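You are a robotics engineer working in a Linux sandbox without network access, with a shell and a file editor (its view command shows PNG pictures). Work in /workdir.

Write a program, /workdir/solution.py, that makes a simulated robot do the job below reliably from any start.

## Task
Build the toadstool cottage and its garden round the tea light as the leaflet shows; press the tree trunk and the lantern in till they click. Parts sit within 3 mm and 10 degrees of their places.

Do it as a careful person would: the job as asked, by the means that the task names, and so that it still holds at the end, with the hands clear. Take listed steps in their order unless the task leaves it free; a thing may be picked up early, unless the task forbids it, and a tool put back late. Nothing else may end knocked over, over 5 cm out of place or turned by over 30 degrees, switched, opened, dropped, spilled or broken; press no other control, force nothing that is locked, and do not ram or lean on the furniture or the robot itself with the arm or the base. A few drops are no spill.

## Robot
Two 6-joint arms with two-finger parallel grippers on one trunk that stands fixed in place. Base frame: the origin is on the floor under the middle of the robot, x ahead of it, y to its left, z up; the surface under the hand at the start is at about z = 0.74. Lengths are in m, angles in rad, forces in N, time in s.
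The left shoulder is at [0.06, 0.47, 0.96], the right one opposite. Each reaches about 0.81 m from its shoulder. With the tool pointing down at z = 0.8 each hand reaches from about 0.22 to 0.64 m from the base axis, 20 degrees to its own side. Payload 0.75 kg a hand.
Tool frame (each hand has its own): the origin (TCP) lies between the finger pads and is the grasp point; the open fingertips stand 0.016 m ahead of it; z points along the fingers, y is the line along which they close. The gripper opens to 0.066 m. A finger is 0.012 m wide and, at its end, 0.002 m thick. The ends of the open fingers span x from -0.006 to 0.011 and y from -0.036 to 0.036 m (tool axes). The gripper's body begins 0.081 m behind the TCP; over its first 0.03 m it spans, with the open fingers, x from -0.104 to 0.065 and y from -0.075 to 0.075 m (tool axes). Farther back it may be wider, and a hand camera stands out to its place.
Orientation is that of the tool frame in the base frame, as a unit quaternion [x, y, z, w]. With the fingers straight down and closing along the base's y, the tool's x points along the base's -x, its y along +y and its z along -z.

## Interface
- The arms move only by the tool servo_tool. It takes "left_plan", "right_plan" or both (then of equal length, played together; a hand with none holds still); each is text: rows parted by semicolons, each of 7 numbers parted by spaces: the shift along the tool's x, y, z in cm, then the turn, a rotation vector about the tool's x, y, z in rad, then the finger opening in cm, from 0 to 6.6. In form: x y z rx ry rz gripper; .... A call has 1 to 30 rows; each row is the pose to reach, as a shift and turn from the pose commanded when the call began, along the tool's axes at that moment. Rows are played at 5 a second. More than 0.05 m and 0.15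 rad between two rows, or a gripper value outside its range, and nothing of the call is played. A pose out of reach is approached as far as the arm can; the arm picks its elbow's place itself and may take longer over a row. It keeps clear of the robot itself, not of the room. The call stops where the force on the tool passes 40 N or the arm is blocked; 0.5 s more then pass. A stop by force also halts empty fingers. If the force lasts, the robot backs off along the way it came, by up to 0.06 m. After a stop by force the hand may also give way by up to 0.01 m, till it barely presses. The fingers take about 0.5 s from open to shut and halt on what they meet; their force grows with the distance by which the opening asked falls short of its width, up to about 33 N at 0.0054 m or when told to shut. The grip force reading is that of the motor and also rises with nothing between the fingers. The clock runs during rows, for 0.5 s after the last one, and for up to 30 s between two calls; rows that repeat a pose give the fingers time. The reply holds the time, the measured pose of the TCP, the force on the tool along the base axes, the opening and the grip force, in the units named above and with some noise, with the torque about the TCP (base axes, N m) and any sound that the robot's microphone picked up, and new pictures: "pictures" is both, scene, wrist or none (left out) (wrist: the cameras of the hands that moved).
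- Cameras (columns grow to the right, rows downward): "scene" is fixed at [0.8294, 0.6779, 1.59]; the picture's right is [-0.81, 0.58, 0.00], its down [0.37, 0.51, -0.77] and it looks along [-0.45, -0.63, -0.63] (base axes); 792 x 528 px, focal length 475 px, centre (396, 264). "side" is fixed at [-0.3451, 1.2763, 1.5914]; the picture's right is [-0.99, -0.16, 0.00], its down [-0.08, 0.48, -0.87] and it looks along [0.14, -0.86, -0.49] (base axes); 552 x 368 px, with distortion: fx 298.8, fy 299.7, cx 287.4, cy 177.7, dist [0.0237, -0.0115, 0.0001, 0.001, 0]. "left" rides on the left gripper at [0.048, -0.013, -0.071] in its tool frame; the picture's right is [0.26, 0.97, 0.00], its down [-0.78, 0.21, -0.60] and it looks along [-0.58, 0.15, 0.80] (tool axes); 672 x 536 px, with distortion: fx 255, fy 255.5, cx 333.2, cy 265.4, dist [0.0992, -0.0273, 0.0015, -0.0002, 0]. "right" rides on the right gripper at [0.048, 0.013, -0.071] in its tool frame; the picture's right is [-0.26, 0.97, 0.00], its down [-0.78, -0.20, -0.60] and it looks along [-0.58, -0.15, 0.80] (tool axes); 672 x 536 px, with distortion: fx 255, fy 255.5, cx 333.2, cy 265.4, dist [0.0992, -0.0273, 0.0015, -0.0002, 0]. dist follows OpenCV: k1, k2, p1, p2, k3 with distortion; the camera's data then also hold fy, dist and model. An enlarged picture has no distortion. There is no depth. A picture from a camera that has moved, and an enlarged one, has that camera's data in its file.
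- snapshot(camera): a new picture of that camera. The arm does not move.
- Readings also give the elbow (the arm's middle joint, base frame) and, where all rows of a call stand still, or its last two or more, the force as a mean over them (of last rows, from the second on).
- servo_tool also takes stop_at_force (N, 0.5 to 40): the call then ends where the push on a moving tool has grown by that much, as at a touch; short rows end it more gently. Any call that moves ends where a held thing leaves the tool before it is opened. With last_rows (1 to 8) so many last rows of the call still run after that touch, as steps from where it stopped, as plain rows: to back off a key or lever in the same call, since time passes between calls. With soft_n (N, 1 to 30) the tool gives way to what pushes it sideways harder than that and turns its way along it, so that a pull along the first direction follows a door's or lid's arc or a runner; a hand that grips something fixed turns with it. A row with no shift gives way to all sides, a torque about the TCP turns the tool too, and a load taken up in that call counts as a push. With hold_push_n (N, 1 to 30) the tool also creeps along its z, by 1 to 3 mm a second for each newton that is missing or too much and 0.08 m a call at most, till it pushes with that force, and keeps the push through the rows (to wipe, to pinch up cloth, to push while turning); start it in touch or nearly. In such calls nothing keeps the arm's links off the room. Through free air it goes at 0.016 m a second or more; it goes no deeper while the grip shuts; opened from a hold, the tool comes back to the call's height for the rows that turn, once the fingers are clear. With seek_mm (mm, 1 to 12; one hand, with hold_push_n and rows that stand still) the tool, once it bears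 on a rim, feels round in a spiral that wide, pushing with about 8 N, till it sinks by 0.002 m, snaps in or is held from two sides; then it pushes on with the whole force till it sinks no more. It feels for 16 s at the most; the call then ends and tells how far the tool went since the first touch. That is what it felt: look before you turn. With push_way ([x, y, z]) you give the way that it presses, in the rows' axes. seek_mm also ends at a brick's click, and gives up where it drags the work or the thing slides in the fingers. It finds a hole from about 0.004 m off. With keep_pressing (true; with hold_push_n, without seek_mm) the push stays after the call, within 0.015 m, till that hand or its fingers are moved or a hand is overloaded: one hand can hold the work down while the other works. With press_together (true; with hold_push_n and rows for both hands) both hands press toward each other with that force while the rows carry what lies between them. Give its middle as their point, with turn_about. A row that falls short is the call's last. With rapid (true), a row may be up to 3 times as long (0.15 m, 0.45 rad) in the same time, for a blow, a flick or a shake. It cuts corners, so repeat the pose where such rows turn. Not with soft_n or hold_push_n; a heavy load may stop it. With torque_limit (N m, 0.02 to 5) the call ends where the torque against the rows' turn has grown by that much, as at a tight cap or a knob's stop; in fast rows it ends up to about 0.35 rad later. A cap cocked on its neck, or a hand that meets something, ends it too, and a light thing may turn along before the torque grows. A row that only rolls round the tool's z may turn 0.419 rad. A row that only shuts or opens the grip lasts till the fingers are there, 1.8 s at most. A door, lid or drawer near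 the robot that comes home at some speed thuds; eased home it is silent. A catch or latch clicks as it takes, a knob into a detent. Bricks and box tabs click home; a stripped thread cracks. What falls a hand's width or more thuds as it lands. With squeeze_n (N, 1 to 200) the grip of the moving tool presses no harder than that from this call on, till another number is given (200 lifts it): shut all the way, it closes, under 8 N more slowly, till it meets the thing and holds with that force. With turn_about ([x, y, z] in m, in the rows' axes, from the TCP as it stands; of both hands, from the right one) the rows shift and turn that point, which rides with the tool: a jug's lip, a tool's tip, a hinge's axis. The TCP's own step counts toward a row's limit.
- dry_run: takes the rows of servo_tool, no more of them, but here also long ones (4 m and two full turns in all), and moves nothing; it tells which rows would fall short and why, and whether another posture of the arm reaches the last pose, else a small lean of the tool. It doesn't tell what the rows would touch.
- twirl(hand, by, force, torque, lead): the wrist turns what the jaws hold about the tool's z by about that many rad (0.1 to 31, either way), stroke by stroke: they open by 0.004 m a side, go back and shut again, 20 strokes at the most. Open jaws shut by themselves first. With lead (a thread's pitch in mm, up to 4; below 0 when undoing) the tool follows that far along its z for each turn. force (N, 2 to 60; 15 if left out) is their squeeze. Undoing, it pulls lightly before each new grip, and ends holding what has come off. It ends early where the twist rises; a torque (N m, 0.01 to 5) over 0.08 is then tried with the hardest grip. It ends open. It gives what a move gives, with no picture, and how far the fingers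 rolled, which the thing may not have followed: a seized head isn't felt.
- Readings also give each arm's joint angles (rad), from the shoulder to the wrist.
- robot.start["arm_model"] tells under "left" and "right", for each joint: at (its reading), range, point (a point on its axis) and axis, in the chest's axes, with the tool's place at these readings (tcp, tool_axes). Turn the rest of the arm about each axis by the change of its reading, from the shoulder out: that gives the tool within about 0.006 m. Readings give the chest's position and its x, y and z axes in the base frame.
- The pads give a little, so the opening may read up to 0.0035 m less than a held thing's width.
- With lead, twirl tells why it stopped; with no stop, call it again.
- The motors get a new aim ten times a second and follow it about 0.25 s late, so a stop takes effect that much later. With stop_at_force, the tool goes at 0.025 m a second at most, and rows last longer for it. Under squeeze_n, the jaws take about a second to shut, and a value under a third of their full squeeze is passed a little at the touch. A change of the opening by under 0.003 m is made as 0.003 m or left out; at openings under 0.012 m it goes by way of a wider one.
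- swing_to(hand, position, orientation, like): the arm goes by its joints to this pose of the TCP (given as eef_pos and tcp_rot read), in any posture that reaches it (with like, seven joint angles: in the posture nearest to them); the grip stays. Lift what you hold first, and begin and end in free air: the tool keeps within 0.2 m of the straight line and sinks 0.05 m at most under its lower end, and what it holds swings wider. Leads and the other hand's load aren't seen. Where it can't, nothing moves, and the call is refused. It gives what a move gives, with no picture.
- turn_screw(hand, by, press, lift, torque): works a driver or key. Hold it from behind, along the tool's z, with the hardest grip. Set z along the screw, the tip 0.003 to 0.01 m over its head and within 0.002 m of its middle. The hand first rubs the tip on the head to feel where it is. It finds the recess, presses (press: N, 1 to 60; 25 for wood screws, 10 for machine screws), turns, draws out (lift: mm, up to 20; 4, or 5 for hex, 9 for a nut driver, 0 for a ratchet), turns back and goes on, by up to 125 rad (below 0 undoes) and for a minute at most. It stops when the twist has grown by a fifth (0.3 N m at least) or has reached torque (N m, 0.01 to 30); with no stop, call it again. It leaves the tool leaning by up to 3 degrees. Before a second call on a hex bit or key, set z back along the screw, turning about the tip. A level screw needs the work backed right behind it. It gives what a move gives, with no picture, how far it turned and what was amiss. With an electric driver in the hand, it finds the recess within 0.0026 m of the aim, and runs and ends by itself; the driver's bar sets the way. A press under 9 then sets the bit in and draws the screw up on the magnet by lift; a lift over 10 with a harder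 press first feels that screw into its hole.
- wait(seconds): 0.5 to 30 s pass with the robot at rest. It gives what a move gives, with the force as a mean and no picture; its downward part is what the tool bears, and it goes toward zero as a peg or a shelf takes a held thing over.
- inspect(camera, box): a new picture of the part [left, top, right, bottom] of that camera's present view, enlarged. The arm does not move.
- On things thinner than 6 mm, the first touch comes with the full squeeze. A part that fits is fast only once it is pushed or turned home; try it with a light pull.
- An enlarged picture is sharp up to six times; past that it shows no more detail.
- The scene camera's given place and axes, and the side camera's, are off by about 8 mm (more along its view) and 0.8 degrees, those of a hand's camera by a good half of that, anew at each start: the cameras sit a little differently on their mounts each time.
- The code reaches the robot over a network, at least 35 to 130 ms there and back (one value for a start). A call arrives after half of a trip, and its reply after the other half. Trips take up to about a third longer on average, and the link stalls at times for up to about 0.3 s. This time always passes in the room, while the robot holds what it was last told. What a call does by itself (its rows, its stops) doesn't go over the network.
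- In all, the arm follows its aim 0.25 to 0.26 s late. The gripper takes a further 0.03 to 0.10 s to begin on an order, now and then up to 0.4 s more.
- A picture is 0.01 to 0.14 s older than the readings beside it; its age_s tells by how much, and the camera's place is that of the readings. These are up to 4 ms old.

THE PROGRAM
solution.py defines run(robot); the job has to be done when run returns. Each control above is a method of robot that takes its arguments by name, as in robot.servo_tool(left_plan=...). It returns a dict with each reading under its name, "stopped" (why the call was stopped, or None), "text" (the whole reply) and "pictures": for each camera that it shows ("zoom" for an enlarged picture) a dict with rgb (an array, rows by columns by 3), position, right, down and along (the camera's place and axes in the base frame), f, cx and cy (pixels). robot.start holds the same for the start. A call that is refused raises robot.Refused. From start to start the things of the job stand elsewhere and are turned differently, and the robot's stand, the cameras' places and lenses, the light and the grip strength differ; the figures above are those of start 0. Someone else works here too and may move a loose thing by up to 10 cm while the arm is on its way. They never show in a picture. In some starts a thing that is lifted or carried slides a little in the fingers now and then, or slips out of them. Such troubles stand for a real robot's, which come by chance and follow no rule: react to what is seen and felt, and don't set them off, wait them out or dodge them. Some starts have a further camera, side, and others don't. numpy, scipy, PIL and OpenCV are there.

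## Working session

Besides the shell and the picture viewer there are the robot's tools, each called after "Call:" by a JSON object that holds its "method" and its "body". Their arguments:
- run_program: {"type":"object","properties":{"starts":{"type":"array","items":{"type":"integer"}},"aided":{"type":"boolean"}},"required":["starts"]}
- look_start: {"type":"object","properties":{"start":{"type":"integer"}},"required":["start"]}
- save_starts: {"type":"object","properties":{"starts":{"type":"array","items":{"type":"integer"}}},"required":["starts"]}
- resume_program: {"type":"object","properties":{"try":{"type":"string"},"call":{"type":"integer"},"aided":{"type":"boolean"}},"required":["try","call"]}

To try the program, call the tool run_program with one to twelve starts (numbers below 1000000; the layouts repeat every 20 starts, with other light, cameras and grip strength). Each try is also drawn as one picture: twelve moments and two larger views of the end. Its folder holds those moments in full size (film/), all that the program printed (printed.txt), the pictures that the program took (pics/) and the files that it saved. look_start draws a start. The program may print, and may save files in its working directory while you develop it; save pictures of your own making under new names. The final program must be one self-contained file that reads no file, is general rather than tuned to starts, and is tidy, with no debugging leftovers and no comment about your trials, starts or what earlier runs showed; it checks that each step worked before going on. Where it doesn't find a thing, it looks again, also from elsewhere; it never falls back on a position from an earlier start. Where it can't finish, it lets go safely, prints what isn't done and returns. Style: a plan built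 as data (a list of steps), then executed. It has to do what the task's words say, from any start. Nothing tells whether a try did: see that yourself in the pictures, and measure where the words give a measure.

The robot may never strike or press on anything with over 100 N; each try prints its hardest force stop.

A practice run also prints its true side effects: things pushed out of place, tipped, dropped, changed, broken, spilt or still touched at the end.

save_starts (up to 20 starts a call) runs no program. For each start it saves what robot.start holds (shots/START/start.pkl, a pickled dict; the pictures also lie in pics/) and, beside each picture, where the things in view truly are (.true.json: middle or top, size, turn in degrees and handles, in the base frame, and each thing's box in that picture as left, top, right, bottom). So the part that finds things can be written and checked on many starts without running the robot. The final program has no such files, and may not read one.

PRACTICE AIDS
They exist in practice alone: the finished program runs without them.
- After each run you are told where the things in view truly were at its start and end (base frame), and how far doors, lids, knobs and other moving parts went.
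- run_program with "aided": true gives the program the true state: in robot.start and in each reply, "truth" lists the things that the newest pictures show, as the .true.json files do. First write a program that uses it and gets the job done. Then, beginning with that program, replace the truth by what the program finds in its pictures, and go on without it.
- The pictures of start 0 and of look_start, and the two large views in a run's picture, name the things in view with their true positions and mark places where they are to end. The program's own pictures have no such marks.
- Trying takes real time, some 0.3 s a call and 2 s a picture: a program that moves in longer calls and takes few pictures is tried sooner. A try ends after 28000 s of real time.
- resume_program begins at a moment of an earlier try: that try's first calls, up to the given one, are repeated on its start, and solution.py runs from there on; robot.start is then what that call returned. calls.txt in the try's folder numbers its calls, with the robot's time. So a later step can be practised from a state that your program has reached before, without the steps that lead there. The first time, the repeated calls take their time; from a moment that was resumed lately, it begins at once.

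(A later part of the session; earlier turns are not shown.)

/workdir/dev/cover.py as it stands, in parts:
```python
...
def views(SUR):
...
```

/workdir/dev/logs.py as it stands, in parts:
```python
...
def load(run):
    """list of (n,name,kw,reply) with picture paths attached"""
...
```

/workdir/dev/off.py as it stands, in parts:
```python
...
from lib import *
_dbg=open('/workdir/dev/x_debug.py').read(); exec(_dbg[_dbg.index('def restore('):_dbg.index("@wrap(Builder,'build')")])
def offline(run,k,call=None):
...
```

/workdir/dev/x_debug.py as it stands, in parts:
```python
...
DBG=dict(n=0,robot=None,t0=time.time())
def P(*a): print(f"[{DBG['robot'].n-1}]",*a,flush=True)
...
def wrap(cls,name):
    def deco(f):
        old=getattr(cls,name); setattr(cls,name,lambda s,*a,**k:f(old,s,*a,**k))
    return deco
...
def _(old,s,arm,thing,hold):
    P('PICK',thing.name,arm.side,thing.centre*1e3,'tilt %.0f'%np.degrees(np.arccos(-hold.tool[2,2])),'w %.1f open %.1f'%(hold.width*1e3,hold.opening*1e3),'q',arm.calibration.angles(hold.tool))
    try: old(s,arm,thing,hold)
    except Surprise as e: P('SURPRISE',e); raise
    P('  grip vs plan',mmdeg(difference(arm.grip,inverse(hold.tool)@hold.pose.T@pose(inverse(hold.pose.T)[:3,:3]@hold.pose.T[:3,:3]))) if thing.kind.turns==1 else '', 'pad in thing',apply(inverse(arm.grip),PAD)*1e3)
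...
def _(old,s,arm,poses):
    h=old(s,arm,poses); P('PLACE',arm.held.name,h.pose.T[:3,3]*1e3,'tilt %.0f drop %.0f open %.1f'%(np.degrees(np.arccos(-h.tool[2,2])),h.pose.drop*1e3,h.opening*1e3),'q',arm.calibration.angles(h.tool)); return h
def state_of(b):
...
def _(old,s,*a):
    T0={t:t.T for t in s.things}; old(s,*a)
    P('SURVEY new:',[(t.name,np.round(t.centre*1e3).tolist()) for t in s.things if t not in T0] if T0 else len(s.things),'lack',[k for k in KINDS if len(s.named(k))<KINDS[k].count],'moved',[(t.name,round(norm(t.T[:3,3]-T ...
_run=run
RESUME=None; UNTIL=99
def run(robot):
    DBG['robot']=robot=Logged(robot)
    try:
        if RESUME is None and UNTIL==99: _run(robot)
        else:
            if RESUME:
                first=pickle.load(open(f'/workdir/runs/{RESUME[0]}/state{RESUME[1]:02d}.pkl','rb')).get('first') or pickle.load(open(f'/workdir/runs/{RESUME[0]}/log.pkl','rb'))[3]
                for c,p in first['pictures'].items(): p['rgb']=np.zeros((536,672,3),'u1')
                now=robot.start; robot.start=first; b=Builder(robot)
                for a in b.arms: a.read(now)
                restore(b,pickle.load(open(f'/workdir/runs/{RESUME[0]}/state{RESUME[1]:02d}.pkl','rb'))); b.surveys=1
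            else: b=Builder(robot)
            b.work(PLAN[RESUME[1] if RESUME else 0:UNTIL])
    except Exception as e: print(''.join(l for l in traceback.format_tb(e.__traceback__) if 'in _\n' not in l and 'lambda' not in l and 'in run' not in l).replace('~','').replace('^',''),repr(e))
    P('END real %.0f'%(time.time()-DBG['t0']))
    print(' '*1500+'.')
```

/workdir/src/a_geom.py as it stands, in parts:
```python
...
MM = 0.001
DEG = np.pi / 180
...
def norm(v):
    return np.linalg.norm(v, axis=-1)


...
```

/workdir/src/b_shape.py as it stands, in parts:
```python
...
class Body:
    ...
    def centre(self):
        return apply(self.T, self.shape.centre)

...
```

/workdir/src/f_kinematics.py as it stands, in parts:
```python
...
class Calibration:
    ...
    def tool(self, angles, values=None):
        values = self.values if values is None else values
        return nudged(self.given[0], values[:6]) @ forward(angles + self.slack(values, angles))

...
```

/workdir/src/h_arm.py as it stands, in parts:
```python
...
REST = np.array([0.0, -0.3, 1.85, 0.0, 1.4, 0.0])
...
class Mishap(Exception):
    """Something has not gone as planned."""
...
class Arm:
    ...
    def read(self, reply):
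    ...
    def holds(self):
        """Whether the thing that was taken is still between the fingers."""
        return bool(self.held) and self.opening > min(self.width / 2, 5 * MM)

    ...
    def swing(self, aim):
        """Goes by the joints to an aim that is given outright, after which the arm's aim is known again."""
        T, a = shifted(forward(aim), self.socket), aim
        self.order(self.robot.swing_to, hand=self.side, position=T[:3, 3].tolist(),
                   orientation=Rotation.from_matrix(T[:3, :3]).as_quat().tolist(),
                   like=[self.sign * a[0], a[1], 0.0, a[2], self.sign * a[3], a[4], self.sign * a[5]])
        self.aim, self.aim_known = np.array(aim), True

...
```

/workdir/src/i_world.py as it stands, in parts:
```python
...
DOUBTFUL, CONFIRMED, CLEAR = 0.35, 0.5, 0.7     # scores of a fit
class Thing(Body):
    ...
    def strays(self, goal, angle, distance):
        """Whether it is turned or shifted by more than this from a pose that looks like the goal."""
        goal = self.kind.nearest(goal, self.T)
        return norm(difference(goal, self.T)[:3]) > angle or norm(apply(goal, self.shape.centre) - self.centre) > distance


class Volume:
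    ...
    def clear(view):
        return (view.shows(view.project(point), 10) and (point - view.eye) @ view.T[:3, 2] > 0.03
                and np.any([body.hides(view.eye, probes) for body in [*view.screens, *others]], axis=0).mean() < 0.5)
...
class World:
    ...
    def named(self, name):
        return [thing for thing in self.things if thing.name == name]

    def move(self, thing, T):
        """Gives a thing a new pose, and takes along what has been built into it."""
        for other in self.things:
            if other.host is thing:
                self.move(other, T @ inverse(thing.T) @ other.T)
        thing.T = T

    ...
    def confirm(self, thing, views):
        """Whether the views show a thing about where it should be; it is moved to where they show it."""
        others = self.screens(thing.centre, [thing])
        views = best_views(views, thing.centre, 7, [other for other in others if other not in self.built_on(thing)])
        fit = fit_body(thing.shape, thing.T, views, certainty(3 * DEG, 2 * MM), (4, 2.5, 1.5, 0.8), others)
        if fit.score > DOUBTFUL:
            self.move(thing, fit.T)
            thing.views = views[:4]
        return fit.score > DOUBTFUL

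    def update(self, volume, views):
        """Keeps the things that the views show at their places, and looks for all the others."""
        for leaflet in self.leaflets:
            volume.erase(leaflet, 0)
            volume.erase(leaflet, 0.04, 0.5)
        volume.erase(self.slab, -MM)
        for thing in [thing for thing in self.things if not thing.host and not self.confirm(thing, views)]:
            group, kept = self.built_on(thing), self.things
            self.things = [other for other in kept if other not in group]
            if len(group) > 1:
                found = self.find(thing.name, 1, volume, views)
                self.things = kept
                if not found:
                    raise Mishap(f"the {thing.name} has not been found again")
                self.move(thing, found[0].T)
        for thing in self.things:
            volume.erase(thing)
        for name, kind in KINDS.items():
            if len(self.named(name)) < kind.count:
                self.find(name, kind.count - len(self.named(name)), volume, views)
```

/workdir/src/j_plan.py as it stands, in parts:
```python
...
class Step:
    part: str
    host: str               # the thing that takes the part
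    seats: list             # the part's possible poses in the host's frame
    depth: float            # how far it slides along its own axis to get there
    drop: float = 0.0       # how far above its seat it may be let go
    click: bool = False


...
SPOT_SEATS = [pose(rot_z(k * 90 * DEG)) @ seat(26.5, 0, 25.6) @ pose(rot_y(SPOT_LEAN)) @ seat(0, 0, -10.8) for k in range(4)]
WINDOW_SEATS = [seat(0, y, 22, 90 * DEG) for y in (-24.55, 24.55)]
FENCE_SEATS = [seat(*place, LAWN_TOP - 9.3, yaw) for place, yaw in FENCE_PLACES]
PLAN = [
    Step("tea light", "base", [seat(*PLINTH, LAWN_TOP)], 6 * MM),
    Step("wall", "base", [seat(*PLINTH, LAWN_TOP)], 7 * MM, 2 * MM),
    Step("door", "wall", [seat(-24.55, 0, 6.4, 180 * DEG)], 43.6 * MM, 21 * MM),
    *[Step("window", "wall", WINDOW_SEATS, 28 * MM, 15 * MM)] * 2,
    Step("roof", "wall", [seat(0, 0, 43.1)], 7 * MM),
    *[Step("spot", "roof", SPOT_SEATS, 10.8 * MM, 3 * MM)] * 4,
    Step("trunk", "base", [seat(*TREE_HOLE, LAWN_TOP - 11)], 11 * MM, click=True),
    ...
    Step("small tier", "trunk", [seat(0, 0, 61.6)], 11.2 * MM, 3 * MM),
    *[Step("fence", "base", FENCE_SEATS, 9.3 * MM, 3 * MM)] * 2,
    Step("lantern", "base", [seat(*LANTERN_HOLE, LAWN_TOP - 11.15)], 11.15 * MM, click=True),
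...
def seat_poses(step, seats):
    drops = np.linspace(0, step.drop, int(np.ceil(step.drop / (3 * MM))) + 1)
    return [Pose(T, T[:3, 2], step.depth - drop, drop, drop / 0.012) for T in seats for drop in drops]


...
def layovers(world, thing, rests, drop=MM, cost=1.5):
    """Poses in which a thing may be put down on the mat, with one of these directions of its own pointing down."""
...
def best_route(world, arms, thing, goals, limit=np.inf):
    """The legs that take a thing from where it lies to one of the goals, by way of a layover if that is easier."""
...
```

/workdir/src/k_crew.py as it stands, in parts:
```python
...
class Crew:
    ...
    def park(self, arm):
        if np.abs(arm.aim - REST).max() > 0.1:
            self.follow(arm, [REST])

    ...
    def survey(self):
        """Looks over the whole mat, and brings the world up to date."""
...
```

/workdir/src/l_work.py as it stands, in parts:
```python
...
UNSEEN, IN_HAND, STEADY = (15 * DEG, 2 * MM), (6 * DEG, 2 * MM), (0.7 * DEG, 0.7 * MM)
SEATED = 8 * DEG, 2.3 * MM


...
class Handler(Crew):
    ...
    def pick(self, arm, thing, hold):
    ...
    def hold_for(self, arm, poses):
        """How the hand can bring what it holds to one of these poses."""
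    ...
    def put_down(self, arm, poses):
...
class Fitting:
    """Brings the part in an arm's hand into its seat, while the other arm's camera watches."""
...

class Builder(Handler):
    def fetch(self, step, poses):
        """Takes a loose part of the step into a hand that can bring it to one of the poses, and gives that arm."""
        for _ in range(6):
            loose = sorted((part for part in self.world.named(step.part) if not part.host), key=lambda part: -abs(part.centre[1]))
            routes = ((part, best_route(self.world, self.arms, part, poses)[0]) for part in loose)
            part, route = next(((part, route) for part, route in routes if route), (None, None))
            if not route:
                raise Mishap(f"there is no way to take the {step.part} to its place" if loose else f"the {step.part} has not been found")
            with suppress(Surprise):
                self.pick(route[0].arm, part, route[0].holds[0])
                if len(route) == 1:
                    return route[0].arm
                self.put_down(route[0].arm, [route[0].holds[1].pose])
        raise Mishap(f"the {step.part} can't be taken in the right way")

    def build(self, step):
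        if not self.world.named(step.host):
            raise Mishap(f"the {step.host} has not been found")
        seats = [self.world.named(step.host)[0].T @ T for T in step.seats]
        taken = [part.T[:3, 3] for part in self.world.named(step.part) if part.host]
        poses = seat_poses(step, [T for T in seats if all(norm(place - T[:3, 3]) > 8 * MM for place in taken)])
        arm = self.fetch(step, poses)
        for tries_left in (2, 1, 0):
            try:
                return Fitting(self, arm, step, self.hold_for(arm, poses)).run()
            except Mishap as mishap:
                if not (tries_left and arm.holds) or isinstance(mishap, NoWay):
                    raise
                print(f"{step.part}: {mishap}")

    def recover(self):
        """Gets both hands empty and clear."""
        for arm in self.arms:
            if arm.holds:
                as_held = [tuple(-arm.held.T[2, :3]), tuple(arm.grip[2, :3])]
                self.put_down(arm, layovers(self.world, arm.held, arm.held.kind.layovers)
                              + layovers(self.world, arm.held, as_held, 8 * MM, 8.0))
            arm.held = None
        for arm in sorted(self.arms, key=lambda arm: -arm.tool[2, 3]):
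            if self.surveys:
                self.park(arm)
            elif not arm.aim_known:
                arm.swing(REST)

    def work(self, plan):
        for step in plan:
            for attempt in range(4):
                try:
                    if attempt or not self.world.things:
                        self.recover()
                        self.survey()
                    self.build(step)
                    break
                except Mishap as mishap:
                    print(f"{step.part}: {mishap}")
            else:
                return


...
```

View /workdir/runs/021_start8/film.png

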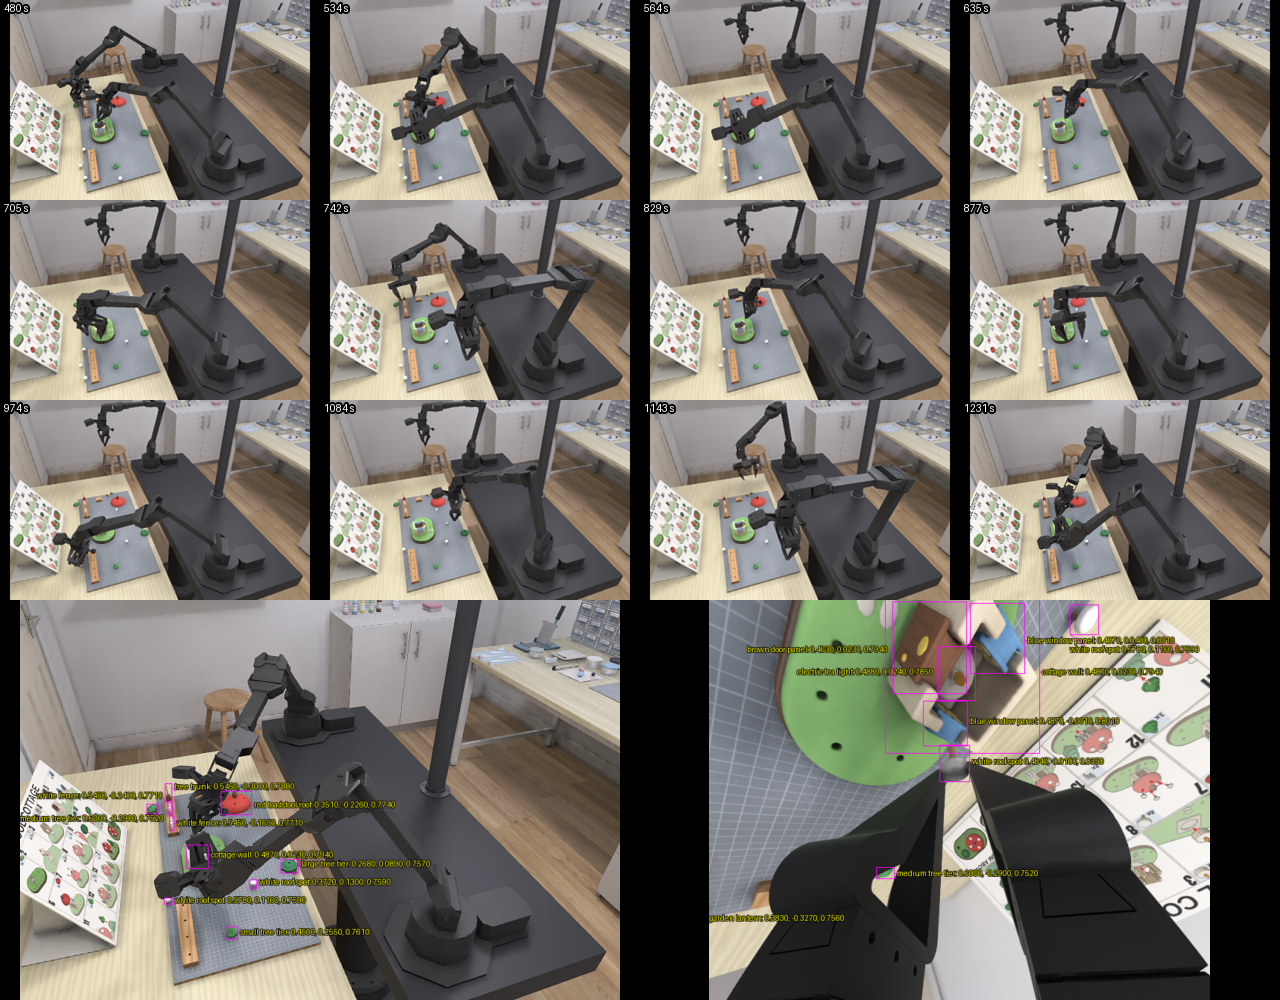

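```bash
cd /workdir; for d in runs/012_*; do echo $d $(stat -c '%y' $d/solution.py | cut -c12-19) $(stat -c '%y' $d/log.pkl | cut -c12-19) $(stat -c '%y' $d/film.png | cut -c12-19) $(ls -tr $d/pics | head -1 | xargs -I{} stat -c '%y' $d/pics/{} | cut -c12-19) $(grep -o "real [0-9]*" $d/printed.txt | tail -1); done; sed -n 60,200p runs/021_start8/printed.txt | cut -c1-170 | grep -v "^ *$" | head -70; dev/py - <<'E'
import pickle
f=open('/workdir/runs/021_start8/log.pkl','rb'); import collections
T=collections.defaultdict(list)
while True:
    try: n,name,kw,d,dt=pickle.load(f)
    except EOFError: break
    T[name,len(d['pictures'])].append(dt)
for k,v in T.items(): print(k,len(v),sum(v),sum(v)/len(v))
E
```

```text
runs/012_start1 19:27:36 19:28:29 00:00:00 00:00:00
runs/012_start12 19:27:24 19:28:17 00:00:00 00:00:00
runs/012_start15 19:27:24 19:28:18 00:00:00 00:00:00
runs/012_start2 19:27:36 19:28:29 00:00:00 00:00:00
runs/012_start4 19:27:35 19:28:28 00:00:00 00:00:00
runs/012_start5 19:27:34 19:28:27 00:00:00 00:00:00
runs/012_start6 19:27:24 19:28:18 00:00:00 00:00:00
runs/012_start8 19:27:24 19:28:20 00:00:00 00:00:00
[100]   slide left [ 0.  0. 25.] short [ 0.34 -0.96  2.76] F [ 4.27 -5.7  -3.84] lag [  5.92 -44.65  -3.1    9.72   7.12  -5.53]
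[126] SURVEY new: [] lack [] moved [('block', np.float64(1.9))]
[126] ===== 6 spot real 454 clock 954.2
[126] PICK spot left [604.98 212.04   0.92] tilt 13 w 16.6 open 27.6 q [-0.43  0.95  1.02 -0.08  0.93  0.02]
[128]   m18 spot s=0.80 n=233 d(  0.3  -0.1   0.1)mm ( -0.3  -1.5  -0.0)deg doubt 0.37
[130]   m19 spot s=0.85 n=392 d( -0.0   0.0  -0.0)mm ( -0.1  -0.0  -0.0)deg doubt 0.18
[131]   correct left d(  2.4   2.5   0.7)mm (  0.0  -0.0   0.0)deg
[132]   slide left [  0.36  -0.71 -11.6 ] short [ 1.89 -0.1   2.12] F [-2.55  1.31  1.57] lag [  1.02 -13.27  -5.95   5.39  -9.25  -3.81]
[133]   m20 spot s=0.86 n=199 d( -0.1   0.1   0.2)mm (  0.2  -0.1  -0.0)deg doubt 0.31
[134]   slide left [ 0.    0.   12.27] short [-0.72 -0.93 -1.01] F [ 0.92 -0.66 -2.96] lag [  2.54 -45.57 -10.48   4.37  -6.81  -4.14]
[135]   correct left d(  0.8  -0.7   1.2)mm ( -0.0  -0.0   0.0)deg
[136]   correct left d( -8.2   2.4 -23.7)mm (  0.0   0.0   0.0)deg
[137]   slide left [  0.11  -0.13 -11.63] short [ 0.39  0.41 -0.01] F [ 0.07 -0.26  1.55] lag [  2.27 -13.39   1.54   1.15 -12.08  -2.71]
[138]   m21 spot s=0.88 n=202 d(  0.0  -0.1  -0.3)mm ( -0.4   0.2   0.0)deg doubt 0.31
[139]   fingers left span 0.0 opening 15.2 grip 19.8
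[140]   slide left [ 0.  0. 35.] short [-0.73 -1.03 -1.54] F [ 0.6  -0.52 -2.93] lag [  4.21 -44.68 -14.     6.02  -0.57  -6.45]
[141]   m22 spot s=0.88 n=164 d(  0.0  -0.1   1.6)mm (  2.7  -0.1   0.0)deg doubt 0.37
[141]   grip vs plan  pad in thing [-0.55  0.36 15.84]
[141] PLACE spot [493.26  55.41  79.66] tilt 12 drop 3 open 27.7 q [-0.71  0.81  0.98 -0.16  1.15 -2.11]
[147]   m23 roof FAILED
spot: the roof is not where it was expected
[147] PLACE spot [493.26  55.41  79.66] tilt 12 drop 3 open 27.7 q [-0.71  0.81  0.98 -0.16  1.15 -2.11]
[153]   m24 roof FAILED
spot: the roof is not where it was expected
[153] PLACE spot [493.26  55.41  79.66] tilt 12 drop 3 open 27.7 q [-0.71  0.81  0.98 -0.16  1.15 -2.11]
[159]   m25 roof FAILED
spot: the roof is not where it was expected
[159] PLACE spot [358.63  10.4    1.09] tilt 44 drop 1 open 27.7 q [-1.28  1.06  1.    0.72  1.33  0.71]
[163]   m26 spot s=0.88 n=159 d(  1.5   0.8  -1.1)mm (  0.1   0.2   0.4)deg doubt 0.74
[164]   slide left [ -0.    -0.   -11.77] short [-0.02 -0.01 -0.38] F [-2.03  5.46  2.52] lag [ 2.53 -7.62 -7.24 12.85 -6.42 -5.41]
[166]   slide left [ 0.  0. 25.] short [ 0.93 -2.88  2.09] F [ 2.04 -6.97 -3.52] lag [  6.39 -39.45  -2.3    2.17   4.51   1.82]
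[193] SURVEY new: [] lack [] moved []
[193] ===== 6 spot real 645 clock 1149.6
[193] PICK spot right [ 377.03 -147.08    6.02] tilt 25 w 16.6 open 27.6 q [ 0.92  0.88  1.23 -0.28  1.43 -0.46]
[196]   m27 spot s=0.92 n=315 d(  0.0   0.0  -0.1)mm (  0.4  -0.0   0.0)deg doubt 0.58
[199]   m28 spot s=0.75 n=488 d( -0.2  -0.5  -0.4)mm ( -1.0  -0.7   1.4)deg doubt 0.56
[200]   correct right d(  4.9   2.3  12.7)mm ( -0.6  -1.6   1.1)deg
[201]   slide right [ -0.19   0.04 -18.28] short [ 0.1   0.48 -0.14] F [-0.08  0.37  1.24] lag [ -5.73 -27.5  -18.61  -9.52  22.79  -1.14]
[202]   m29 spot s=0.89 n=217 d( -0.3  -0.2   0.3)mm (  1.1  -1.8   3.5)deg doubt 0.38
[203]   fingers right span 0.0 opening 15.5 grip 18.5
[204]   slide right [ 0.  0. 35.] short [ 0.93 -0.5  -0.31] F [ 1.2   1.67 -2.47] lag [ -3.41 -54.59 -28.27  -7.    29.82  -5.65]
[205]   m30 spot s=0.92 n=197 d( -0.6   0.5   0.6)mm (  0.3   2.9  -5.4)deg doubt 0.64
[205]   grip vs plan  pad in thing [-0.43  0.06 15.94]
[205] PLACE spot [491.86  12.56  80.7 ] tilt 31 drop 3 open 23.5 q [ 0.96  0.84  1.02 -0.51  0.94  1.9 ]
[211]   m31 roof FAILED
spot: the roof is not where it was expected
[211] PLACE spot [491.86  12.56  80.7 ] tilt 31 drop 3 open 23.5 q [ 0.96  0.84  1.02 -0.51  0.94  1.9 ]
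[217]   m32 roof FAILED
spot: the roof is not where it was expected
[217] PLACE spot [491.86  12.56  80.7 ] tilt 31 drop 3 open 23.5 q [ 0.96  0.84  1.02 -0.51  0.94  1.9 ]
[223]   m33 roof FAILED
spot: the roof is not where it was expected
[223] END real 734
('start', 1) 1 0 0.0
('servo_tool', 0) 52 210.69956636428833 4.0519147377747755
('servo_tool', 1) 126 356.2239284515381 2.8271740353296675
('inspect', 1) 45 35.52328705787659 0.7894063790639242
```

```bash
cd /workdir && dev/py - <<'E'
import pickle, numpy as np
np.set_printoptions(precision=4,suppress=True,linewidth=200)
f=open('/workdir/runs/021_start8/log.pkl','rb')
while True:
    try: n,name,kw,d,dt=pickle.load(f)
    except EOFError: break
    if 130<=n<=137 and name=='servo_tool':
        print(n,d['clock'],d['left_eef_pos'],d['stopped'],d['left_opening'],kw['left_plan'].count(';')+1, kw['left_plan'].split(';')[-1], {c:p['age_s'] for c,p in d['pictures'].items() if 'age_s' in p})
        if n==135: print(d['text']); print(kw)
E
cat src/f_kinematics.py | sed -n 60,172p
```

```text
131 974.1 [0.6008, 0.2077, 0.7854] None 0.0282 12  -0.13521 0.32350 -0.05300 -0.00000 0.00000 -0.00000 2.76000 {'left': 0.05}
132 976.0 [0.5994, 0.2071, 0.7717] None 0.0282 5  0.23933 0.03229 1.13540 -0.00000 -0.00000 0.00000 2.76000 {'left': 0.051}
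134 978.4 [0.6, 0.2079, 0.7849] None 0.0282 6  -1.50319 -0.04059 -3.14227 -0.00249 -0.03351 0.00197 2.76000 {'left': 0.051}
135 981.7 [0.6092, 0.2046, 0.8101] None 0.0282 12  -0.12540 -0.03584 -0.08498 0.00000 0.00000 -0.00000 2.76000 {'left': 0.031}
clock: 981.7
left_eef_pos: [0.6092, 0.2046, 0.8101]
left_tcp_rot: [0.206, 0.967, -0.061, 0.134]
left_ft_force: [1.2, -0.3, 0.9]
left_mean force: [0.84, -0.12, 1.75]
left_ft_torque: [0.02, 0.14, -0.03]
left_opening: 0.0282
left_gripper_force: 0.2
left_joint angles: [0.431, 0.888, 0.0, 1.026, 0.072, 0.937, -0.024]
left_elbow: [0.3061, 0.3571, 1.103]
right_eef_pos: [0.3667, -0.4697, 1.0546]
right_tcp_rot: [-0.003, 0.997, -0.004, 0.078]
right_ft_force: [1.7, -0.4, -0.1]
right_mean force: [0.81, 0.2, -0.52]
right_ft_torque: [0.02, -0.02, 0.01]
right_opening: 0.066
right_gripper_force: 0.0
right_joint angles: [0.007, -0.274, 0.0, 1.888, -0.009, 1.372, 0.0]
right_elbow: [0.0359, -0.4701, 1.265]
left joints allow a turn about the tool's z of: [2.967, -2.967]
chest position: [-0.0, -0.0, 0.96]
chest axes: [[1.0, 0.0, 0.0], [0.0, 1.0, 0.0], [0.0, 0.0, 1.0]]
{'left_plan': '-1.09867 0.41275 -3.40458 0.00000 0.00000 -0.00000 2.76000; -1.09867 0.41275 -3.40458 0.00000 0.00000 -0.00000 2.76000; -1.09867 0.41275 -3.40458 0.00000 0.00000 -0.00000 2.76000; -0.85535 0.30060 -2.57468 0.00000 0.00000 0.00000 2.76000; -0.63150 0.19742 -1.81117 0.00000 0.00000 0.00000 2.76000; -0.46604 0.12116 -1.24684 0.00000 0.00000 0.00000 2.76000; -0.33952 0.06285 -0.81529 0.00000 0.00000 0.00000 2.76000; -0.24219 0.01799 -0.48333 0.00000 0.00000 0.00000 2.76000; -0.17406 -0.01341 -0.25096 0.00000 -0.00000 -0.00000 2.76000; -0.12540 -0.03584 -0.08498 0.00000 0.00000 -0.00000 2.76000; -0.12540 -0.03584 -0.08498 0.00000 0.00000 -0.00000 2.76000; -0.12540 -0.03584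 -0.08498 0.00000 0.00000 -0.00000 2.76000', 'pictures': 'wrist'}
136 984.9 [0.6004, 0.2077, 0.7856] None 0.0282 12  1.51329 0.05197 2.00676 -0.00000 -0.00000 0.00000 2.76000 {'left': 0.038}
137 986.8 [0.6002, 0.2073, 0.774] None 0.0282 5  0.32233 0.07621 1.11146 -0.00000 -0.00000 0.00000 2.76000 {'left': 0.049}

def differences(T, T0):
    turns = T[..., :3, :3] @ np.swapaxes(T0[..., :3, :3], -1, -2)
    vectors = Rotation.from_matrix(turns.reshape(-1, 3, 3)).as_rotvec().reshape(turns.shape[:-1])
    return np.concatenate([vectors, T[..., :3, 3] - T0[..., :3, 3]], -1)


@dataclass
class Sighting:
    """A camera's pose as the grid gave it, with the arm's readings."""
    angles: np.ndarray
    T: np.ndarray
    information: np.ndarray
    placed: bool = False    # whether it is known in which cell of the grid it lies


class Calibration:
    """Learns from located pictures where an arm's tool and camera truly are at given readings.

    Parameters: steps of the shoulder's pose and of the camera's mount, offsets of the joints, their sag under weight.
    """
    DOUBT = np.r_[0.02, 0.02, 0.06, 0.02, 0.02, 0.02, [0.008] * 3, 0.005, 0.005, 0.008, 1e-4, [0.05] * 5, [0.01] * 4]

    def __init__(self, shoulder, mount):
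        self.given = pose(p=shoulder), mount
        self.values = np.zeros(len(self.DOUBT))
        self.covariance = np.diag(self.DOUBT ** 2)
        self.samples = []

    @property
    def shoulder(self):
        return nudged(self.given[0], self.values[:6])

    @property
    def mount(self):
        return nudged(self.given[1], self.values[6:12])

    @staticmethod
    def slack(values, angles):
        return values[12:18] + np.r_[0, values[18:] * (1, 1, 3, 3), 0] * levers(angles)

    def tool(self, angles, values=None):
        values = self.values if values is None else values
        return nudged(self.given[0], values[:6]) @ forward(angles + self.slack(values, angles))

    def camera(self, angles, values=None):
        values = self.values if values is None else values
        return self.tool(angles, values) @ nudged(self.given[1], values[6:12])

    def angles(self, tool):
        """The readings at which the tool has this pose in the world."""
        true = backward(inverse(self.shoulder) @ tool)
        return true - self.slack(self.values, true - self.slack(self.values, true))

    def slopes(self, angles):
        """The camera's poses and their derivatives by the parameters and by the readings."""
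        T, h = self.camera(angles), 1e-5
        by_values = [self.camera(angles, self.values + step) for step in h * np.eye(len(self.values))]
        by_angles = [self.camera(angles + step) for step in h * np.eye(6)]
        J = np.moveaxis(differences(np.array(by_values + by_angles), T), 0, -1) / h
        return T, J[..., :-6], J[..., -6:]

    @staticmethod
    def scatter(by_angles):
        return READING_NOISE ** 2 * by_angles @ np.swapaxes(by_angles, -1, -2) + np.linalg.inv(certainty(0.0007, 0.15 * MM))

    def expect(self, angles):
        """The camera's pose at these readings and its covariance."""
        T, by_values, by_angles = self.slopes(angles)
        return T, by_values @ self.covariance @ by_values.T + self.scatter(by_angles)

    def cells(self, angles, T, information):
        """The whole cells that a pose found from the grid has to be shifted by, or None if that can't be told yet."""
        expected, covariance = self.expect(angles)
        miss, covariance = difference(T, expected), covariance + np.linalg.inv(information + certainty(1.0, 1.0))
        sure, flat = [0, 1, 2, 5], [3, 4]
        gain = covariance[np.ix_(flat, sure)] @ np.linalg.inv(covariance[np.ix_(sure, sure)])
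        doubt = np.sqrt(np.diag(covariance[np.ix_(flat, flat)] - gain @ covariance[np.ix_(sure, flat)]))
        shift = (gain @ miss[sure] - miss[flat]) / CELL
        first = not any(sample.placed for sample in self.samples)
        if first or (doubt.max() < 1.3 * MM and np.abs(shift - np.round(shift)).max() < 0.35):
            return np.r_[np.round(shift) * CELL, 0]
        return None

    def learn(self, sample):
        """Takes in a picture, and places it and earlier ones on the grid as soon as their cells are certain."""
        self.samples = [s for s in self.samples if np.abs(s.angles - sample.angles).max() > 0.05][-120:] + [sample]
        for waiting in [s for s in self.samples if not s.placed][::-1][:6]:
            shift = self.cells(waiting.angles, waiting.T, waiting.information)
            if shift is not None:
                waiting.T, waiting.placed = shifted(waiting.T, shift), True
            if shift is not None or waiting is sample:
                self.solve()

    def shift(self, cells):
        """Counts the grid's cells from another origin."""
        self.given = shifted(self.given[0], cells), self.given[1]
        for sample in self.samples:
            sample.T = shifted(sample.T, cells)

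    def solve(self):
        angles, seen = np.array([s.angles for s in self.samples]), np.array([s.T for s in self.samples])
        covariances = np.array([np.linalg.inv(s.information + certainty(1.0, 1.0))
                                + np.diag([0, 0, 0, 1.0, 1.0, 0]) * (not s.placed) for s in self.samples])
        for _ in range(3 if len(angles) < 12 else 1):
            T, J, by_angles = self.slopes(angles)
            miss = differences(seen, T)[..., None]
            weights = np.linalg.inv(covariances + self.scatter(by_angles))
            if len(angles) >= 12:
                weights /= np.maximum(np.swapaxes(miss, 1, 2) @ weights @ miss / 25, 1)
            weighted = np.swapaxes(J, 1, 2) @ weights
            self.covariance = np.linalg.inv((weighted @ J).sum(0) + np.diag(self.DOUBT ** -2))
            self.values = self.values + self.covariance @ ((weighted @ miss).sum(0)[:, 0] - self.values / self.DOUBT ** 2)
```

```bash
cd /workdir && dev/py - <<'E'
import re
p='/workdir/src/l_work.py'; s=open(p).read()
i=s.index('class Builder(Handler):')
s=s[:i]+'''class Builder(Handler):
    def host_of(self, step):
        """The thing that takes the step's parts, if it is ready for them."""
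        return next((thing for thing in self.world.named(step.host) if thing.host or thing.name == "base"), None)

    def lacking(self, step):
        return len(step.seats) - sum(bool(part.host) for part in self.world.named(step.part))

    def vacancies(self, step):
        if not self.host_of(step):
            raise Mishap(f"the {step.host} has not been found")
        taken = [part.T[:3, 3] for part in self.world.named(step.part) if part.host]
        return [T for T in self.host_of(step).T @ step.seats if all(norm(place - T[:3, 3]) > 8 * MM for place in taken)]

    def take_stock(self, plan):
        """Counts as built just those parts that sit in their seats."""
        for step in plan:
            host = self.host_of(step)
            for part in self.world.named(step.part):
                limits = TOLERATED if part.host else SEATED
                sits = host and not all(part.strays(host.T @ T, *limits) for T in step.seats)
                part.host = host if sits and (part.host or not step.click) else None

    def fetch(self, step, poses):
        """Takes a loose part of the step into a hand that can bring it to one of the poses, and gives that arm."""
        for _ in range(6):
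            loose = sorted((part for part in self.world.named(step.part) if not part.host), key=lambda part: -abs(part.centre[1]))
            routes = ((part, best_route(self.world, self.arms, part, poses)[0]) for part in loose)
            part, route = next(((part, route) for part, route in routes if route), (None, None))
            if not route:
                raise Mishap(f"there is no way to take the {step.part} to its place" if loose else f"the {step.part} has not been found")
            with suppress(Surprise):
                self.pick(route[0].arm, part, route[0].holds[0])
                if len(route) == 1:
                    return route[0].arm
                self.put_down(route[0].arm, [route[0].holds[1].pose])
        raise Mishap(f"the {step.part} can't be taken in the right way")

    def build(self, step):
        """Puts one more of the step's parts in."""
        poses = seat_poses(step, self.vacancies(step))
        arm = self.fetch(step, poses)
        for tries_left in (2, 1, 0):
            try:
                return Fitting(self, arm, step, self.hold_for(arm, poses)).run()
            except Mishap as mishap:
                if not (tries_left and arm.holds) or isinstance(mishap, NoWay):
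                    raise
                print(f"Once more, as {mishap}.")

    def recover(self):
        """Gets both hands empty and clear."""
        for arm in self.arms:
            if arm.holds:
                as_held = [tuple(-arm.held.T[2, :3]), tuple(arm.grip[2, :3])]
                self.put_down(arm, layovers(self.world, arm.held, arm.held.kind.layovers)
                              + layovers(self.world, arm.held, as_held, 8 * MM, 8.0))
            arm.held = None
        for arm in sorted(self.arms, key=lambda arm: -arm.tool[2, 3]):
            try:
                self.park(arm)
            except NoWay:
                arm.swing(REST)

    def work(self, plan):
        """Looks over the mat and builds what is lacking, till a look shows that nothing is."""
        for _ in range(ROUNDS):
            try:
                self.recover()
                self.survey()
                self.take_stock(plan)
                if not any(map(self.lacking, plan)):
                    return
                for step in plan:
                    while self.lacking(step):
                        self.build(step)
            except Mishap as mishap:
                print(f"Looking anew, as {mishap}.")
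        with suppress(Mishap):
            self.recover()


def run(robot):
    builder = Builder(robot)
    builder.work(PLAN)
    undone = [step.part for step in PLAN if builder.lacking(step)]
    print(f"Not done: {', '.join(undone)}." if undone else "The cottage and its garden are built.")
'''
s=s.replace("SEATED = 8 * DEG, 2.3 * MM\n","SEATED, TOLERATED = (8 * DEG, 2.3 * MM), (10 * DEG, 3 * MM)\nROUNDS = 16\n")
open(p,'w').write(s)

p='/workdir/src/j_plan.py'; s=open(p).read()
s=s.replace('*[Step("window", "wall", WINDOW_SEATS, 28 * MM, 15 * MM)] * 2,','Step("window", "wall", WINDOW_SEATS, 28 * MM, 15 * MM),')
s=s.replace('*[Step("spot", "roof", SPOT_SEATS, 10.8 * MM, 3 * MM)] * 4,','Step("spot", "roof", SPOT_SEATS, 10.8 * MM, 3 * MM),')
s=s.replace('*[Step("fence", "base", FENCE_SEATS, 9.3 * MM, 3 * MM)] * 2,','Step("fence", "base", FENCE_SEATS, 9.3 * MM, 3 * MM),')
s=s.replace("seats: list             # the part's possible poses in the host's frame","seats: list             # a pose in the host's frame for each such part")
open(p,'w').write(s)

p='/workdir/src/i_world.py'; s=open(p).read()
s=s.replace('''            thing.views = views[:4]
        return fit.score > DOUBTFUL
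''','''            thing.views = views[:4]
        return fit.score > DOUBTFUL or (thing.host and fit.count < 60)
''')
s=s.replace('''"""Whether the views show a thing about where it should be; it is moved to where they show it."""''','''"""Whether the views show a thing about where it should be, unless it is built in out of sight; it is moved there."""''')
s=s.replace('''                self.move(thing, found[0].T)
        for thing in self.things:
''','''                self.move(thing, found[0].T)
        gone = [thing for thing in self.things if thing.host and not self.confirm(thing, views)]
        self.things = [thing for thing in self.things if thing not in gone]
        for thing in self.things:
''')
open(p,'w').write(s)

p='/workdir/dev/x_debug.py'; s=open(p).read()
s=s.replace("            b.work(PLAN[RESUME[1] if RESUME else 0:UNTIL])\n","""            if RESUME: DBG['skip']=2
            b.work(PLAN[:UNTIL]); P('UNDONE',[st.part for st in PLAN if b.lacking(st)])
""")
s=s.replace("_run=run\n","""@wrap(Builder,'recover')
def _(old,s):
    if DBG.get('skip'): DBG['skip']-=1
    else: old(s)
@wrap(Crew,'survey')
def _(old,s):
    if DBG.get('skip'): DBG['skip']-=1; return
    DBG['rounds']=DBG.get('rounds',0)+1
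    if DBG['rounds']>MAXROUNDS: raise RuntimeError('too many rounds')
    old(s)
_fb=fit_body
@wrap(World,'confirm')
def _(old,s,thing,views):
    global fit_body
    T0=thing.T; got=[]
    fit_body=lambda *a,**k:(got.append(_fb(*a,**k)),got[-1])[1]
    try: r=old(s,thing,views)
    finally: fit_body=_fb
    if thing.host or not r: DBG.setdefault('conf',[]).append('%s %.2f/%d %.1f'%(thing.name,got[0].score,got[0].count,norm(got[0].T[:3,3]-T0[:3,3])*1e3))
    return r
MAXROUNDS=6
_run=run
""")
s=s.replace("    P('SURVEY new:'","    P('CONFIRM',DBG.pop('conf',[]))\n    P('SURVEY new:'")
s=s.replace("round(norm(t.T[:3,3]-T0[t][:3,3])*1e3,1)) for t in s.things if t in T0","round(float(norm(t.T[:3,3]-T0[t][:3,3]))*1e3,1)) for t in s.things if t in T0")
s=s.replace("np.degrees(np.arccos(-h.tool[2,2]))","np.degrees(np.arccos(min(1,-h.tool[2,2])))").replace("np.degrees(np.arccos(-hold.tool[2,2]))","np.degrees(np.arccos(min(1,-hold.tool[2,2])))")
open(p,'w').write(s)
E
cat > dev/rep.py <<'E'
# rep.py RUN : short report of every start of a run
import sys,glob,re
for d in sorted(glob.glob(f'/workdir/runs/{sys.argv[1]}_start*'),key=lambda d:int(d.split('start')[1])):
    t=open(d+'/printed.txt').read().splitlines(); out=[]; cur=''
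    for l in t:
        if '=====' in l: cur=l.split('=====')[1].split('real')[0].strip(); at=l.split()[0]
        elif re.search(r'^(Once more|Looking anew|Not done|The cottage)|Error|UNDONE|SURPRISE',l): out.append(f'   {at if cur else ""} {cur}: {l[:130]}')
        elif "lack [" in l and "lack []" not in l: out.append('   '+l[:160])
    n=sum('SEATED' in l for l in t); end=[l for l in t if 'END real' in l]
    print(d.split('/')[-1],'seated',n,end[-1] if end else ''); 
    prev=None
    for o in out:
        key=re.sub(r'\[\d+\]','',o)
        if key!=prev: print(o)
        else: print('      again')
        prev=key
E
dev/go; grep -n "def backward" -A32 src/f_kinematics.py | head -50
```

```text
2339 lines
40:def backward(T):
41-    """The angles that give the tool this pose from the shoulder, elbow up; nan where it is out of reach."""
42-    wrist = T[..., :3, 3] - HAND * T[..., :3, 2]
43-    upper, crook = norm(UPPER_ARM), np.arctan2(UPPER_ARM[0], UPPER_ARM[2])
44-    cosine = (norm(wrist) ** 2 - upper ** 2 - FOREARM ** 2) / (2 * upper * FOREARM)
45-    bend = np.arccos(np.where(np.abs(cosine) <= 1, cosine, np.nan))
46-    waist = np.arctan2(wrist[..., 1], wrist[..., 0])
47-    shoulder = (np.arctan2(norm(wrist[..., :2]), wrist[..., 2]) - crook
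48-                - np.arctan2(FOREARM * np.sin(bend), upper + FOREARM * np.cos(bend)))
49-    M = np.swapaxes(spin(2, waist) @ spin(1, shoulder + bend + crook), -1, -2) @ T[..., :3, :3]
50-    return np.stack([waist, shoulder, bend + crook, np.arctan2(M[..., 1, 2], M[..., 0, 2]),
51-                     np.arccos(np.clip(M[..., 2, 2], -1, 1)), np.arctan2(M[..., 2, 1], -M[..., 2, 0])], -1)
52-
53-
54-def levers(angles):
55-    """The lever of the hand's weight about each joint."""
56-    T, axes, points = chain(angles)
57-    weight = T[..., :3, 3] - 0.1 * T[..., :3, 2]
58-    return -np.cross(axes, weight[..., None, :] - points)[..., 2]
59-
60-
61-def differences(T, T0):
62-    turns = T[..., :3, :3] @ np.swapaxes(T0[..., :3, :3], -1, -2)
63-    vectors = Rotation.from_matrix(turns.reshape(-1, 3, 3)).as_rotvec().reshape(turns.shape[:-1])
64-    return np.concatenate([vectors, T[..., :3, 3] - T0[..., :3, 3]], -1)
65-
66-
67-@dataclass
68-class Sighting:
69-    """A camera's pose as the grid gave it, with the arm's readings."""
70-    angles: np.ndarray
71-    T: np.ndarray
72-    information: np.ndarray
```

Call:
{"method": "run_program", "body": {"starts": [0,1,3,4,6,7,8,9,10,11,12,13]}}

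```text
start 0: the program ran to its end; ended at 2105 s after 836 calls; force stops 0; side effects: none; picture: runs/022_start0/film.png
truly, at the start (base frame, m): electric tea light middle [0.431, 0.011, 0.764], turned -13.0 degrees; cottage wall middle [0.322, 0.289, 0.774], turned 92.0 degrees; brown door panel middle [0.347, 0.223, 0.767], turned 145.0 degrees; blue window panel middle [0.615, 0.068, 0.759], turned 107.0 degrees; blue window panel middle [0.557, -0.28, 0.759], turned -125.0 degrees; red toadstool roof middle [0.463, -0.211, 0.774], turned -133.0 degrees; white roof spot middle [0.558, 0.359, 0.75], turned 164.0 degrees; white roof spot middle [0.422, 0.208, 0.759], turned -104.0 degrees; white roof spot middle [0.44, -0.054, 0.759], turned 47.0 degrees; white roof spot middle [0.507, 0.152, 0.759], turned 63.0 degrees; large tree tier middle [0.419, 0.327, 0.757], turned -116.0 degrees; medium tree tier middle [0.654, -0.129, 0.748], turned 79.0 degrees; small tree tier middle [0.5, 0.255, 0.761], turned -90.0 degrees; white fence middle [0.595, -0.165, 0.771], turned -90.0 degrees; white fence middle [0.595, -0.24, 0.771], turned -90.0 degrees; tree trunk middle [0.595, -0.3, 0.788], turned -90.0 degrees
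truly, at the end (base frame, m): electric tea light middle [0.506, -0.003, 0.785], turned -16.0 degrees; cottage wall middle [0.496, -0.025, 0.806], turned -112.0 degrees; brown door panel middle [0.472, -0.015, 0.805], turned -112.0 degrees; blue window panel middle [0.499, -0.015, 0.828], turned 158.0 degrees; red toadstool roof middle [0.483, -0.054, 0.835], turned 158.0 degrees; white roof spot middle [0.458, -0.044, 0.835], turned 126.0 degrees; white roof spot middle [0.489, -0.038, 0.855], turned -162.0 degrees; white roof spot middle [0.476, -0.071, 0.815], turned 10.0 degrees; large tree tier middle [0.419, 0.327, 0.757], turned -116.0 degrees; medium tree tier middle [0.654, -0.129, 0.748], turned 79.0 degrees; small tree tier middle [0.5, 0.255, 0.761], turned -90.0 degrees; white fence middle [0.595, -0.165, 0.771], turned -90.0 degrees; white fence middle [0.595, -0.24, 0.771], turned -90.0 degrees; tree trunk middle [0.484, -0.078, 0.795], turned -57.0 degrees; garden lantern middle [0.31, -0.176, 0.751], turned 154.0 degrees; pink mailer right inner wall middle [0.445, 0.676, 0.741], turned to 0.0 degrees (shut 90.0, open 0.0)
truly, parts that move: pink mailer right inner wall turns from 90 (shut) to 0 (open) degrees: 0 at the start, 0 to 0 on the way, 0 at the end
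red one.
[811] CONFIRM ['base 0.05/734 1.7', 'trunk 0.04/207 0.4', 'roof 0.06/444 2.6', 'wall 0.11/225 3.4', 'tea light 0.00/0 0.0', 'window 0.00/0 0.0', 'window 0.02/21 0.3', 'door 0.15/51 1.1', 'spot 0.07/60 1.6', 'spot 0.08/74 1.5', 'spot 0.09/115 2.4', 'spot 0.04/100 2.9']
[811] SURVEY new: [('spot', [620.0, -236.0, -5.0])] lack ['roof', 'wall', 'trunk', 'spot'] moved [('base', 34.6), ('tea light', 31.4), ('window', 26.7), ('window', 37.2), ('door', 26.8)]
[811] ===== 1 wall real 3320 clock 1991.9
Looking anew, as the wall has not been found.
[836] CONFIRM ['window 0.02/252 0.7', 'window 0.02/237 0.6', 'door 0.08/212 1.9', 'tea light 0.20/128 1.4']
[836] SURVEY new: [('trunk', [479.0, -78.0, 46.0])] lack ['roof', 'wall', 'tea light', 'window', 'door', 'spot'] moved []
[836] ===== 0 tea light real 3430 clock 2104.7
Looking anew, as the tea light has not been found.
  File "solution.py", line 2169, in work
    self.survey()
    
 RuntimeError('too many rounds')
[836] END real 3430
                                                                                                                                                                                                                                                                                                                                                                                                                                                                                                                                                                                                                                                                                                                                                                                                                                                                                                                                                                                                                                                                                                                                                                                                                                                                                                                                                                                                                                                          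                                                                                                  .

start 1: the program ran to its end; ended at 503 s after 180 calls; force stops 0; side effects: cottage door is still touched; picture: runs/022_start1/film.png
truly, at the start (base frame, m): electric tea light middle [0.338, -0.346, 0.764], turned 101.0 degrees; cottage wall middle [0.439, 0.088, 0.774], turned -46.0 degrees; brown door panel middle [0.315, -0.272, 0.767], turned -131.0 degrees; blue window panel middle [0.612, 0.102, 0.747], turned 93.0 degrees; blue window panel middle [0.272, 0.038, 0.759], turned 113.0 degrees; red toadstool roof middle [0.45, -0.285, 0.774], turned -78.0 degrees; white roof spot middle [0.335, 0.202, 0.759], turned 109.0 degrees; white roof spot middle [0.311, 0.246, 0.75], turned -59.0 degrees; white roof spot middle [0.338, 0.074, 0.759], turned 131.0 degrees; white roof spot middle [0.387, -0.007, 0.759], turned 114.0 degrees; large tree tier middle [0.47, 0.224, 0.757], turned 100.0 degrees; medium tree tier middle [0.477, -0.45, 0.753], turned 117.0 degrees; small tree tier middle [0.45, 0.155, 0.761], turned -90.0 degrees; white fence middle [0.545, -0.265, 0.771], turned -90.0 degrees; white fence middle [0.545, -0.34, 0.771], turned -90.0 degrees; tree trunk middle [0.545, -0.4, 0.788], turned -90.0 degrees
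truly, at the end (base frame, m): electric tea light middle [0.487, -0.076, 0.785], turned 142.0 degrees; cottage wall middle [0.486, -0.077, 0.794], turned -90.0 degrees; brown door panel middle [0.461, -0.077, 0.852], turned -89.0 degrees; blue window panel middle [0.612, 0.102, 0.747], turned 93.0 degrees; blue window panel middle [0.272, 0.038, 0.759], turned 113.0 degrees; red toadstool roof middle [0.45, -0.285, 0.774], turned -78.0 degrees; white roof spot middle [0.335, 0.202, 0.759], turned 109.0 degrees; white roof spot middle [0.311, 0.246, 0.75], turned -59.0 degrees; white roof spot middle [0.338, 0.074, 0.759], turned 131.0 degrees; white roof spot middle [0.387, -0.007, 0.759], turned 114.0 degrees; large tree tier middle [0.47, 0.224, 0.757], turned 100.0 degrees; medium tree tier middle [0.477, -0.45, 0.753], turned 117.0 degrees; small tree tier middle [0.45, 0.155, 0.761], turned -90.0 degrees; white fence middle [0.545, -0.265, 0.771], turned -90.0 degrees; white fence middle [0.545, -0.34, 0.771], turned -90.0 degrees; tree trunk middle [0.545, -0.4, 0.788], turned -90.0 degrees
the left arm.
[180] PLACE door [309.13 -21.07   0.  ] tilt 0 drop 1 open 25.7 q [1.05 0.72 1.36 0.03 1.03 0.04]
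Looking anew, as there is no free way for the left arm.
[180] PLACE door [309.13 -21.07   0.  ] tilt 0 drop 1 open 25.7 q [1.05 0.72 1.36 0.03 1.03 0.04]
Looking anew, as there is no free way for the left arm.
[180] PLACE door [309.13 -21.07   0.  ] tilt 0 drop 1 open 25.7 q [1.05 0.72 1.36 0.03 1.03 0.04]
Looking anew, as there is no free way for the left arm.
[180] PLACE door [309.13 -21.07   0.  ] tilt 0 drop 1 open 25.7 q [1.05 0.72 1.36 0.03 1.03 0.04]
Looking anew, as there is no free way for the left arm.
[180] PLACE door [309.13 -21.07   0.  ] tilt 0 drop 1 open 25.7 q [1.05 0.72 1.36 0.03 1.03 0.04]
Looking anew, as there is no free way for the left arm.
[180] PLACE door [309.13 -21.07   0.  ] tilt 0 drop 1 open 25.7 q [1.05 0.72 1.36 0.03 1.03 0.04]
Not done: door, window, roof, spot, trunk, large tier, medium tier, small tier, fence, lantern.
[180] END real 1062
                                                                                                                                                                                                                                                                                                                                                                                                                                                                                                                                                                                                                                                                                                                                                                                                                                                                                                                                                                                                                                                                                                                                                                                                                                                                                                                                                                                                                                                                                                                                                            .

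start 3: the program ran to its end; ended at 1942 s after 743 calls; force stops 0; side effects: none; picture: runs/022_start3/film.png
truly, at the start (base frame, m): electric tea light middle [0.333, 0.248, 0.764], turned 119.0 degrees; cottage wall middle [0.505, 0.215, 0.774], turned -82.0 degrees; brown door panel middle [0.323, -0.177, 0.767], turned -159.0 degrees; blue window panel middle [0.631, 0.221, 0.759], turned -70.0 degrees; blue window panel middle [0.428, 0.253, 0.759], turned 146.0 degrees; red toadstool roof middle [0.458, -0.132, 0.774], turned 156.0 degrees; white roof spot middle [0.459, 0.35, 0.759], turned 66.0 degrees; white roof spot middle [0.343, 0.081, 0.759], turned 34.0 degrees; white roof spot middle [0.55, 0.353, 0.759], turned -6.0 degrees; white roof spot middle [0.324, 0.127, 0.759], turned 161.0 degrees; large tree tier middle [0.64, 0.35, 0.756], turned -66.0 degrees; medium tree tier middle [0.415, -0.276, 0.756], turned 66.0 degrees; small tree tier middle [0.5, 0.305, 0.761], turned -90.0 degrees; white fence middle [0.595, -0.115, 0.771], turned -90.0 degrees; white fence middle [0.595, -0.19, 0.771], turned -90.0 degrees; tree trunk middle [0.595, -0.25, 0.788], turned -90.0 degrees
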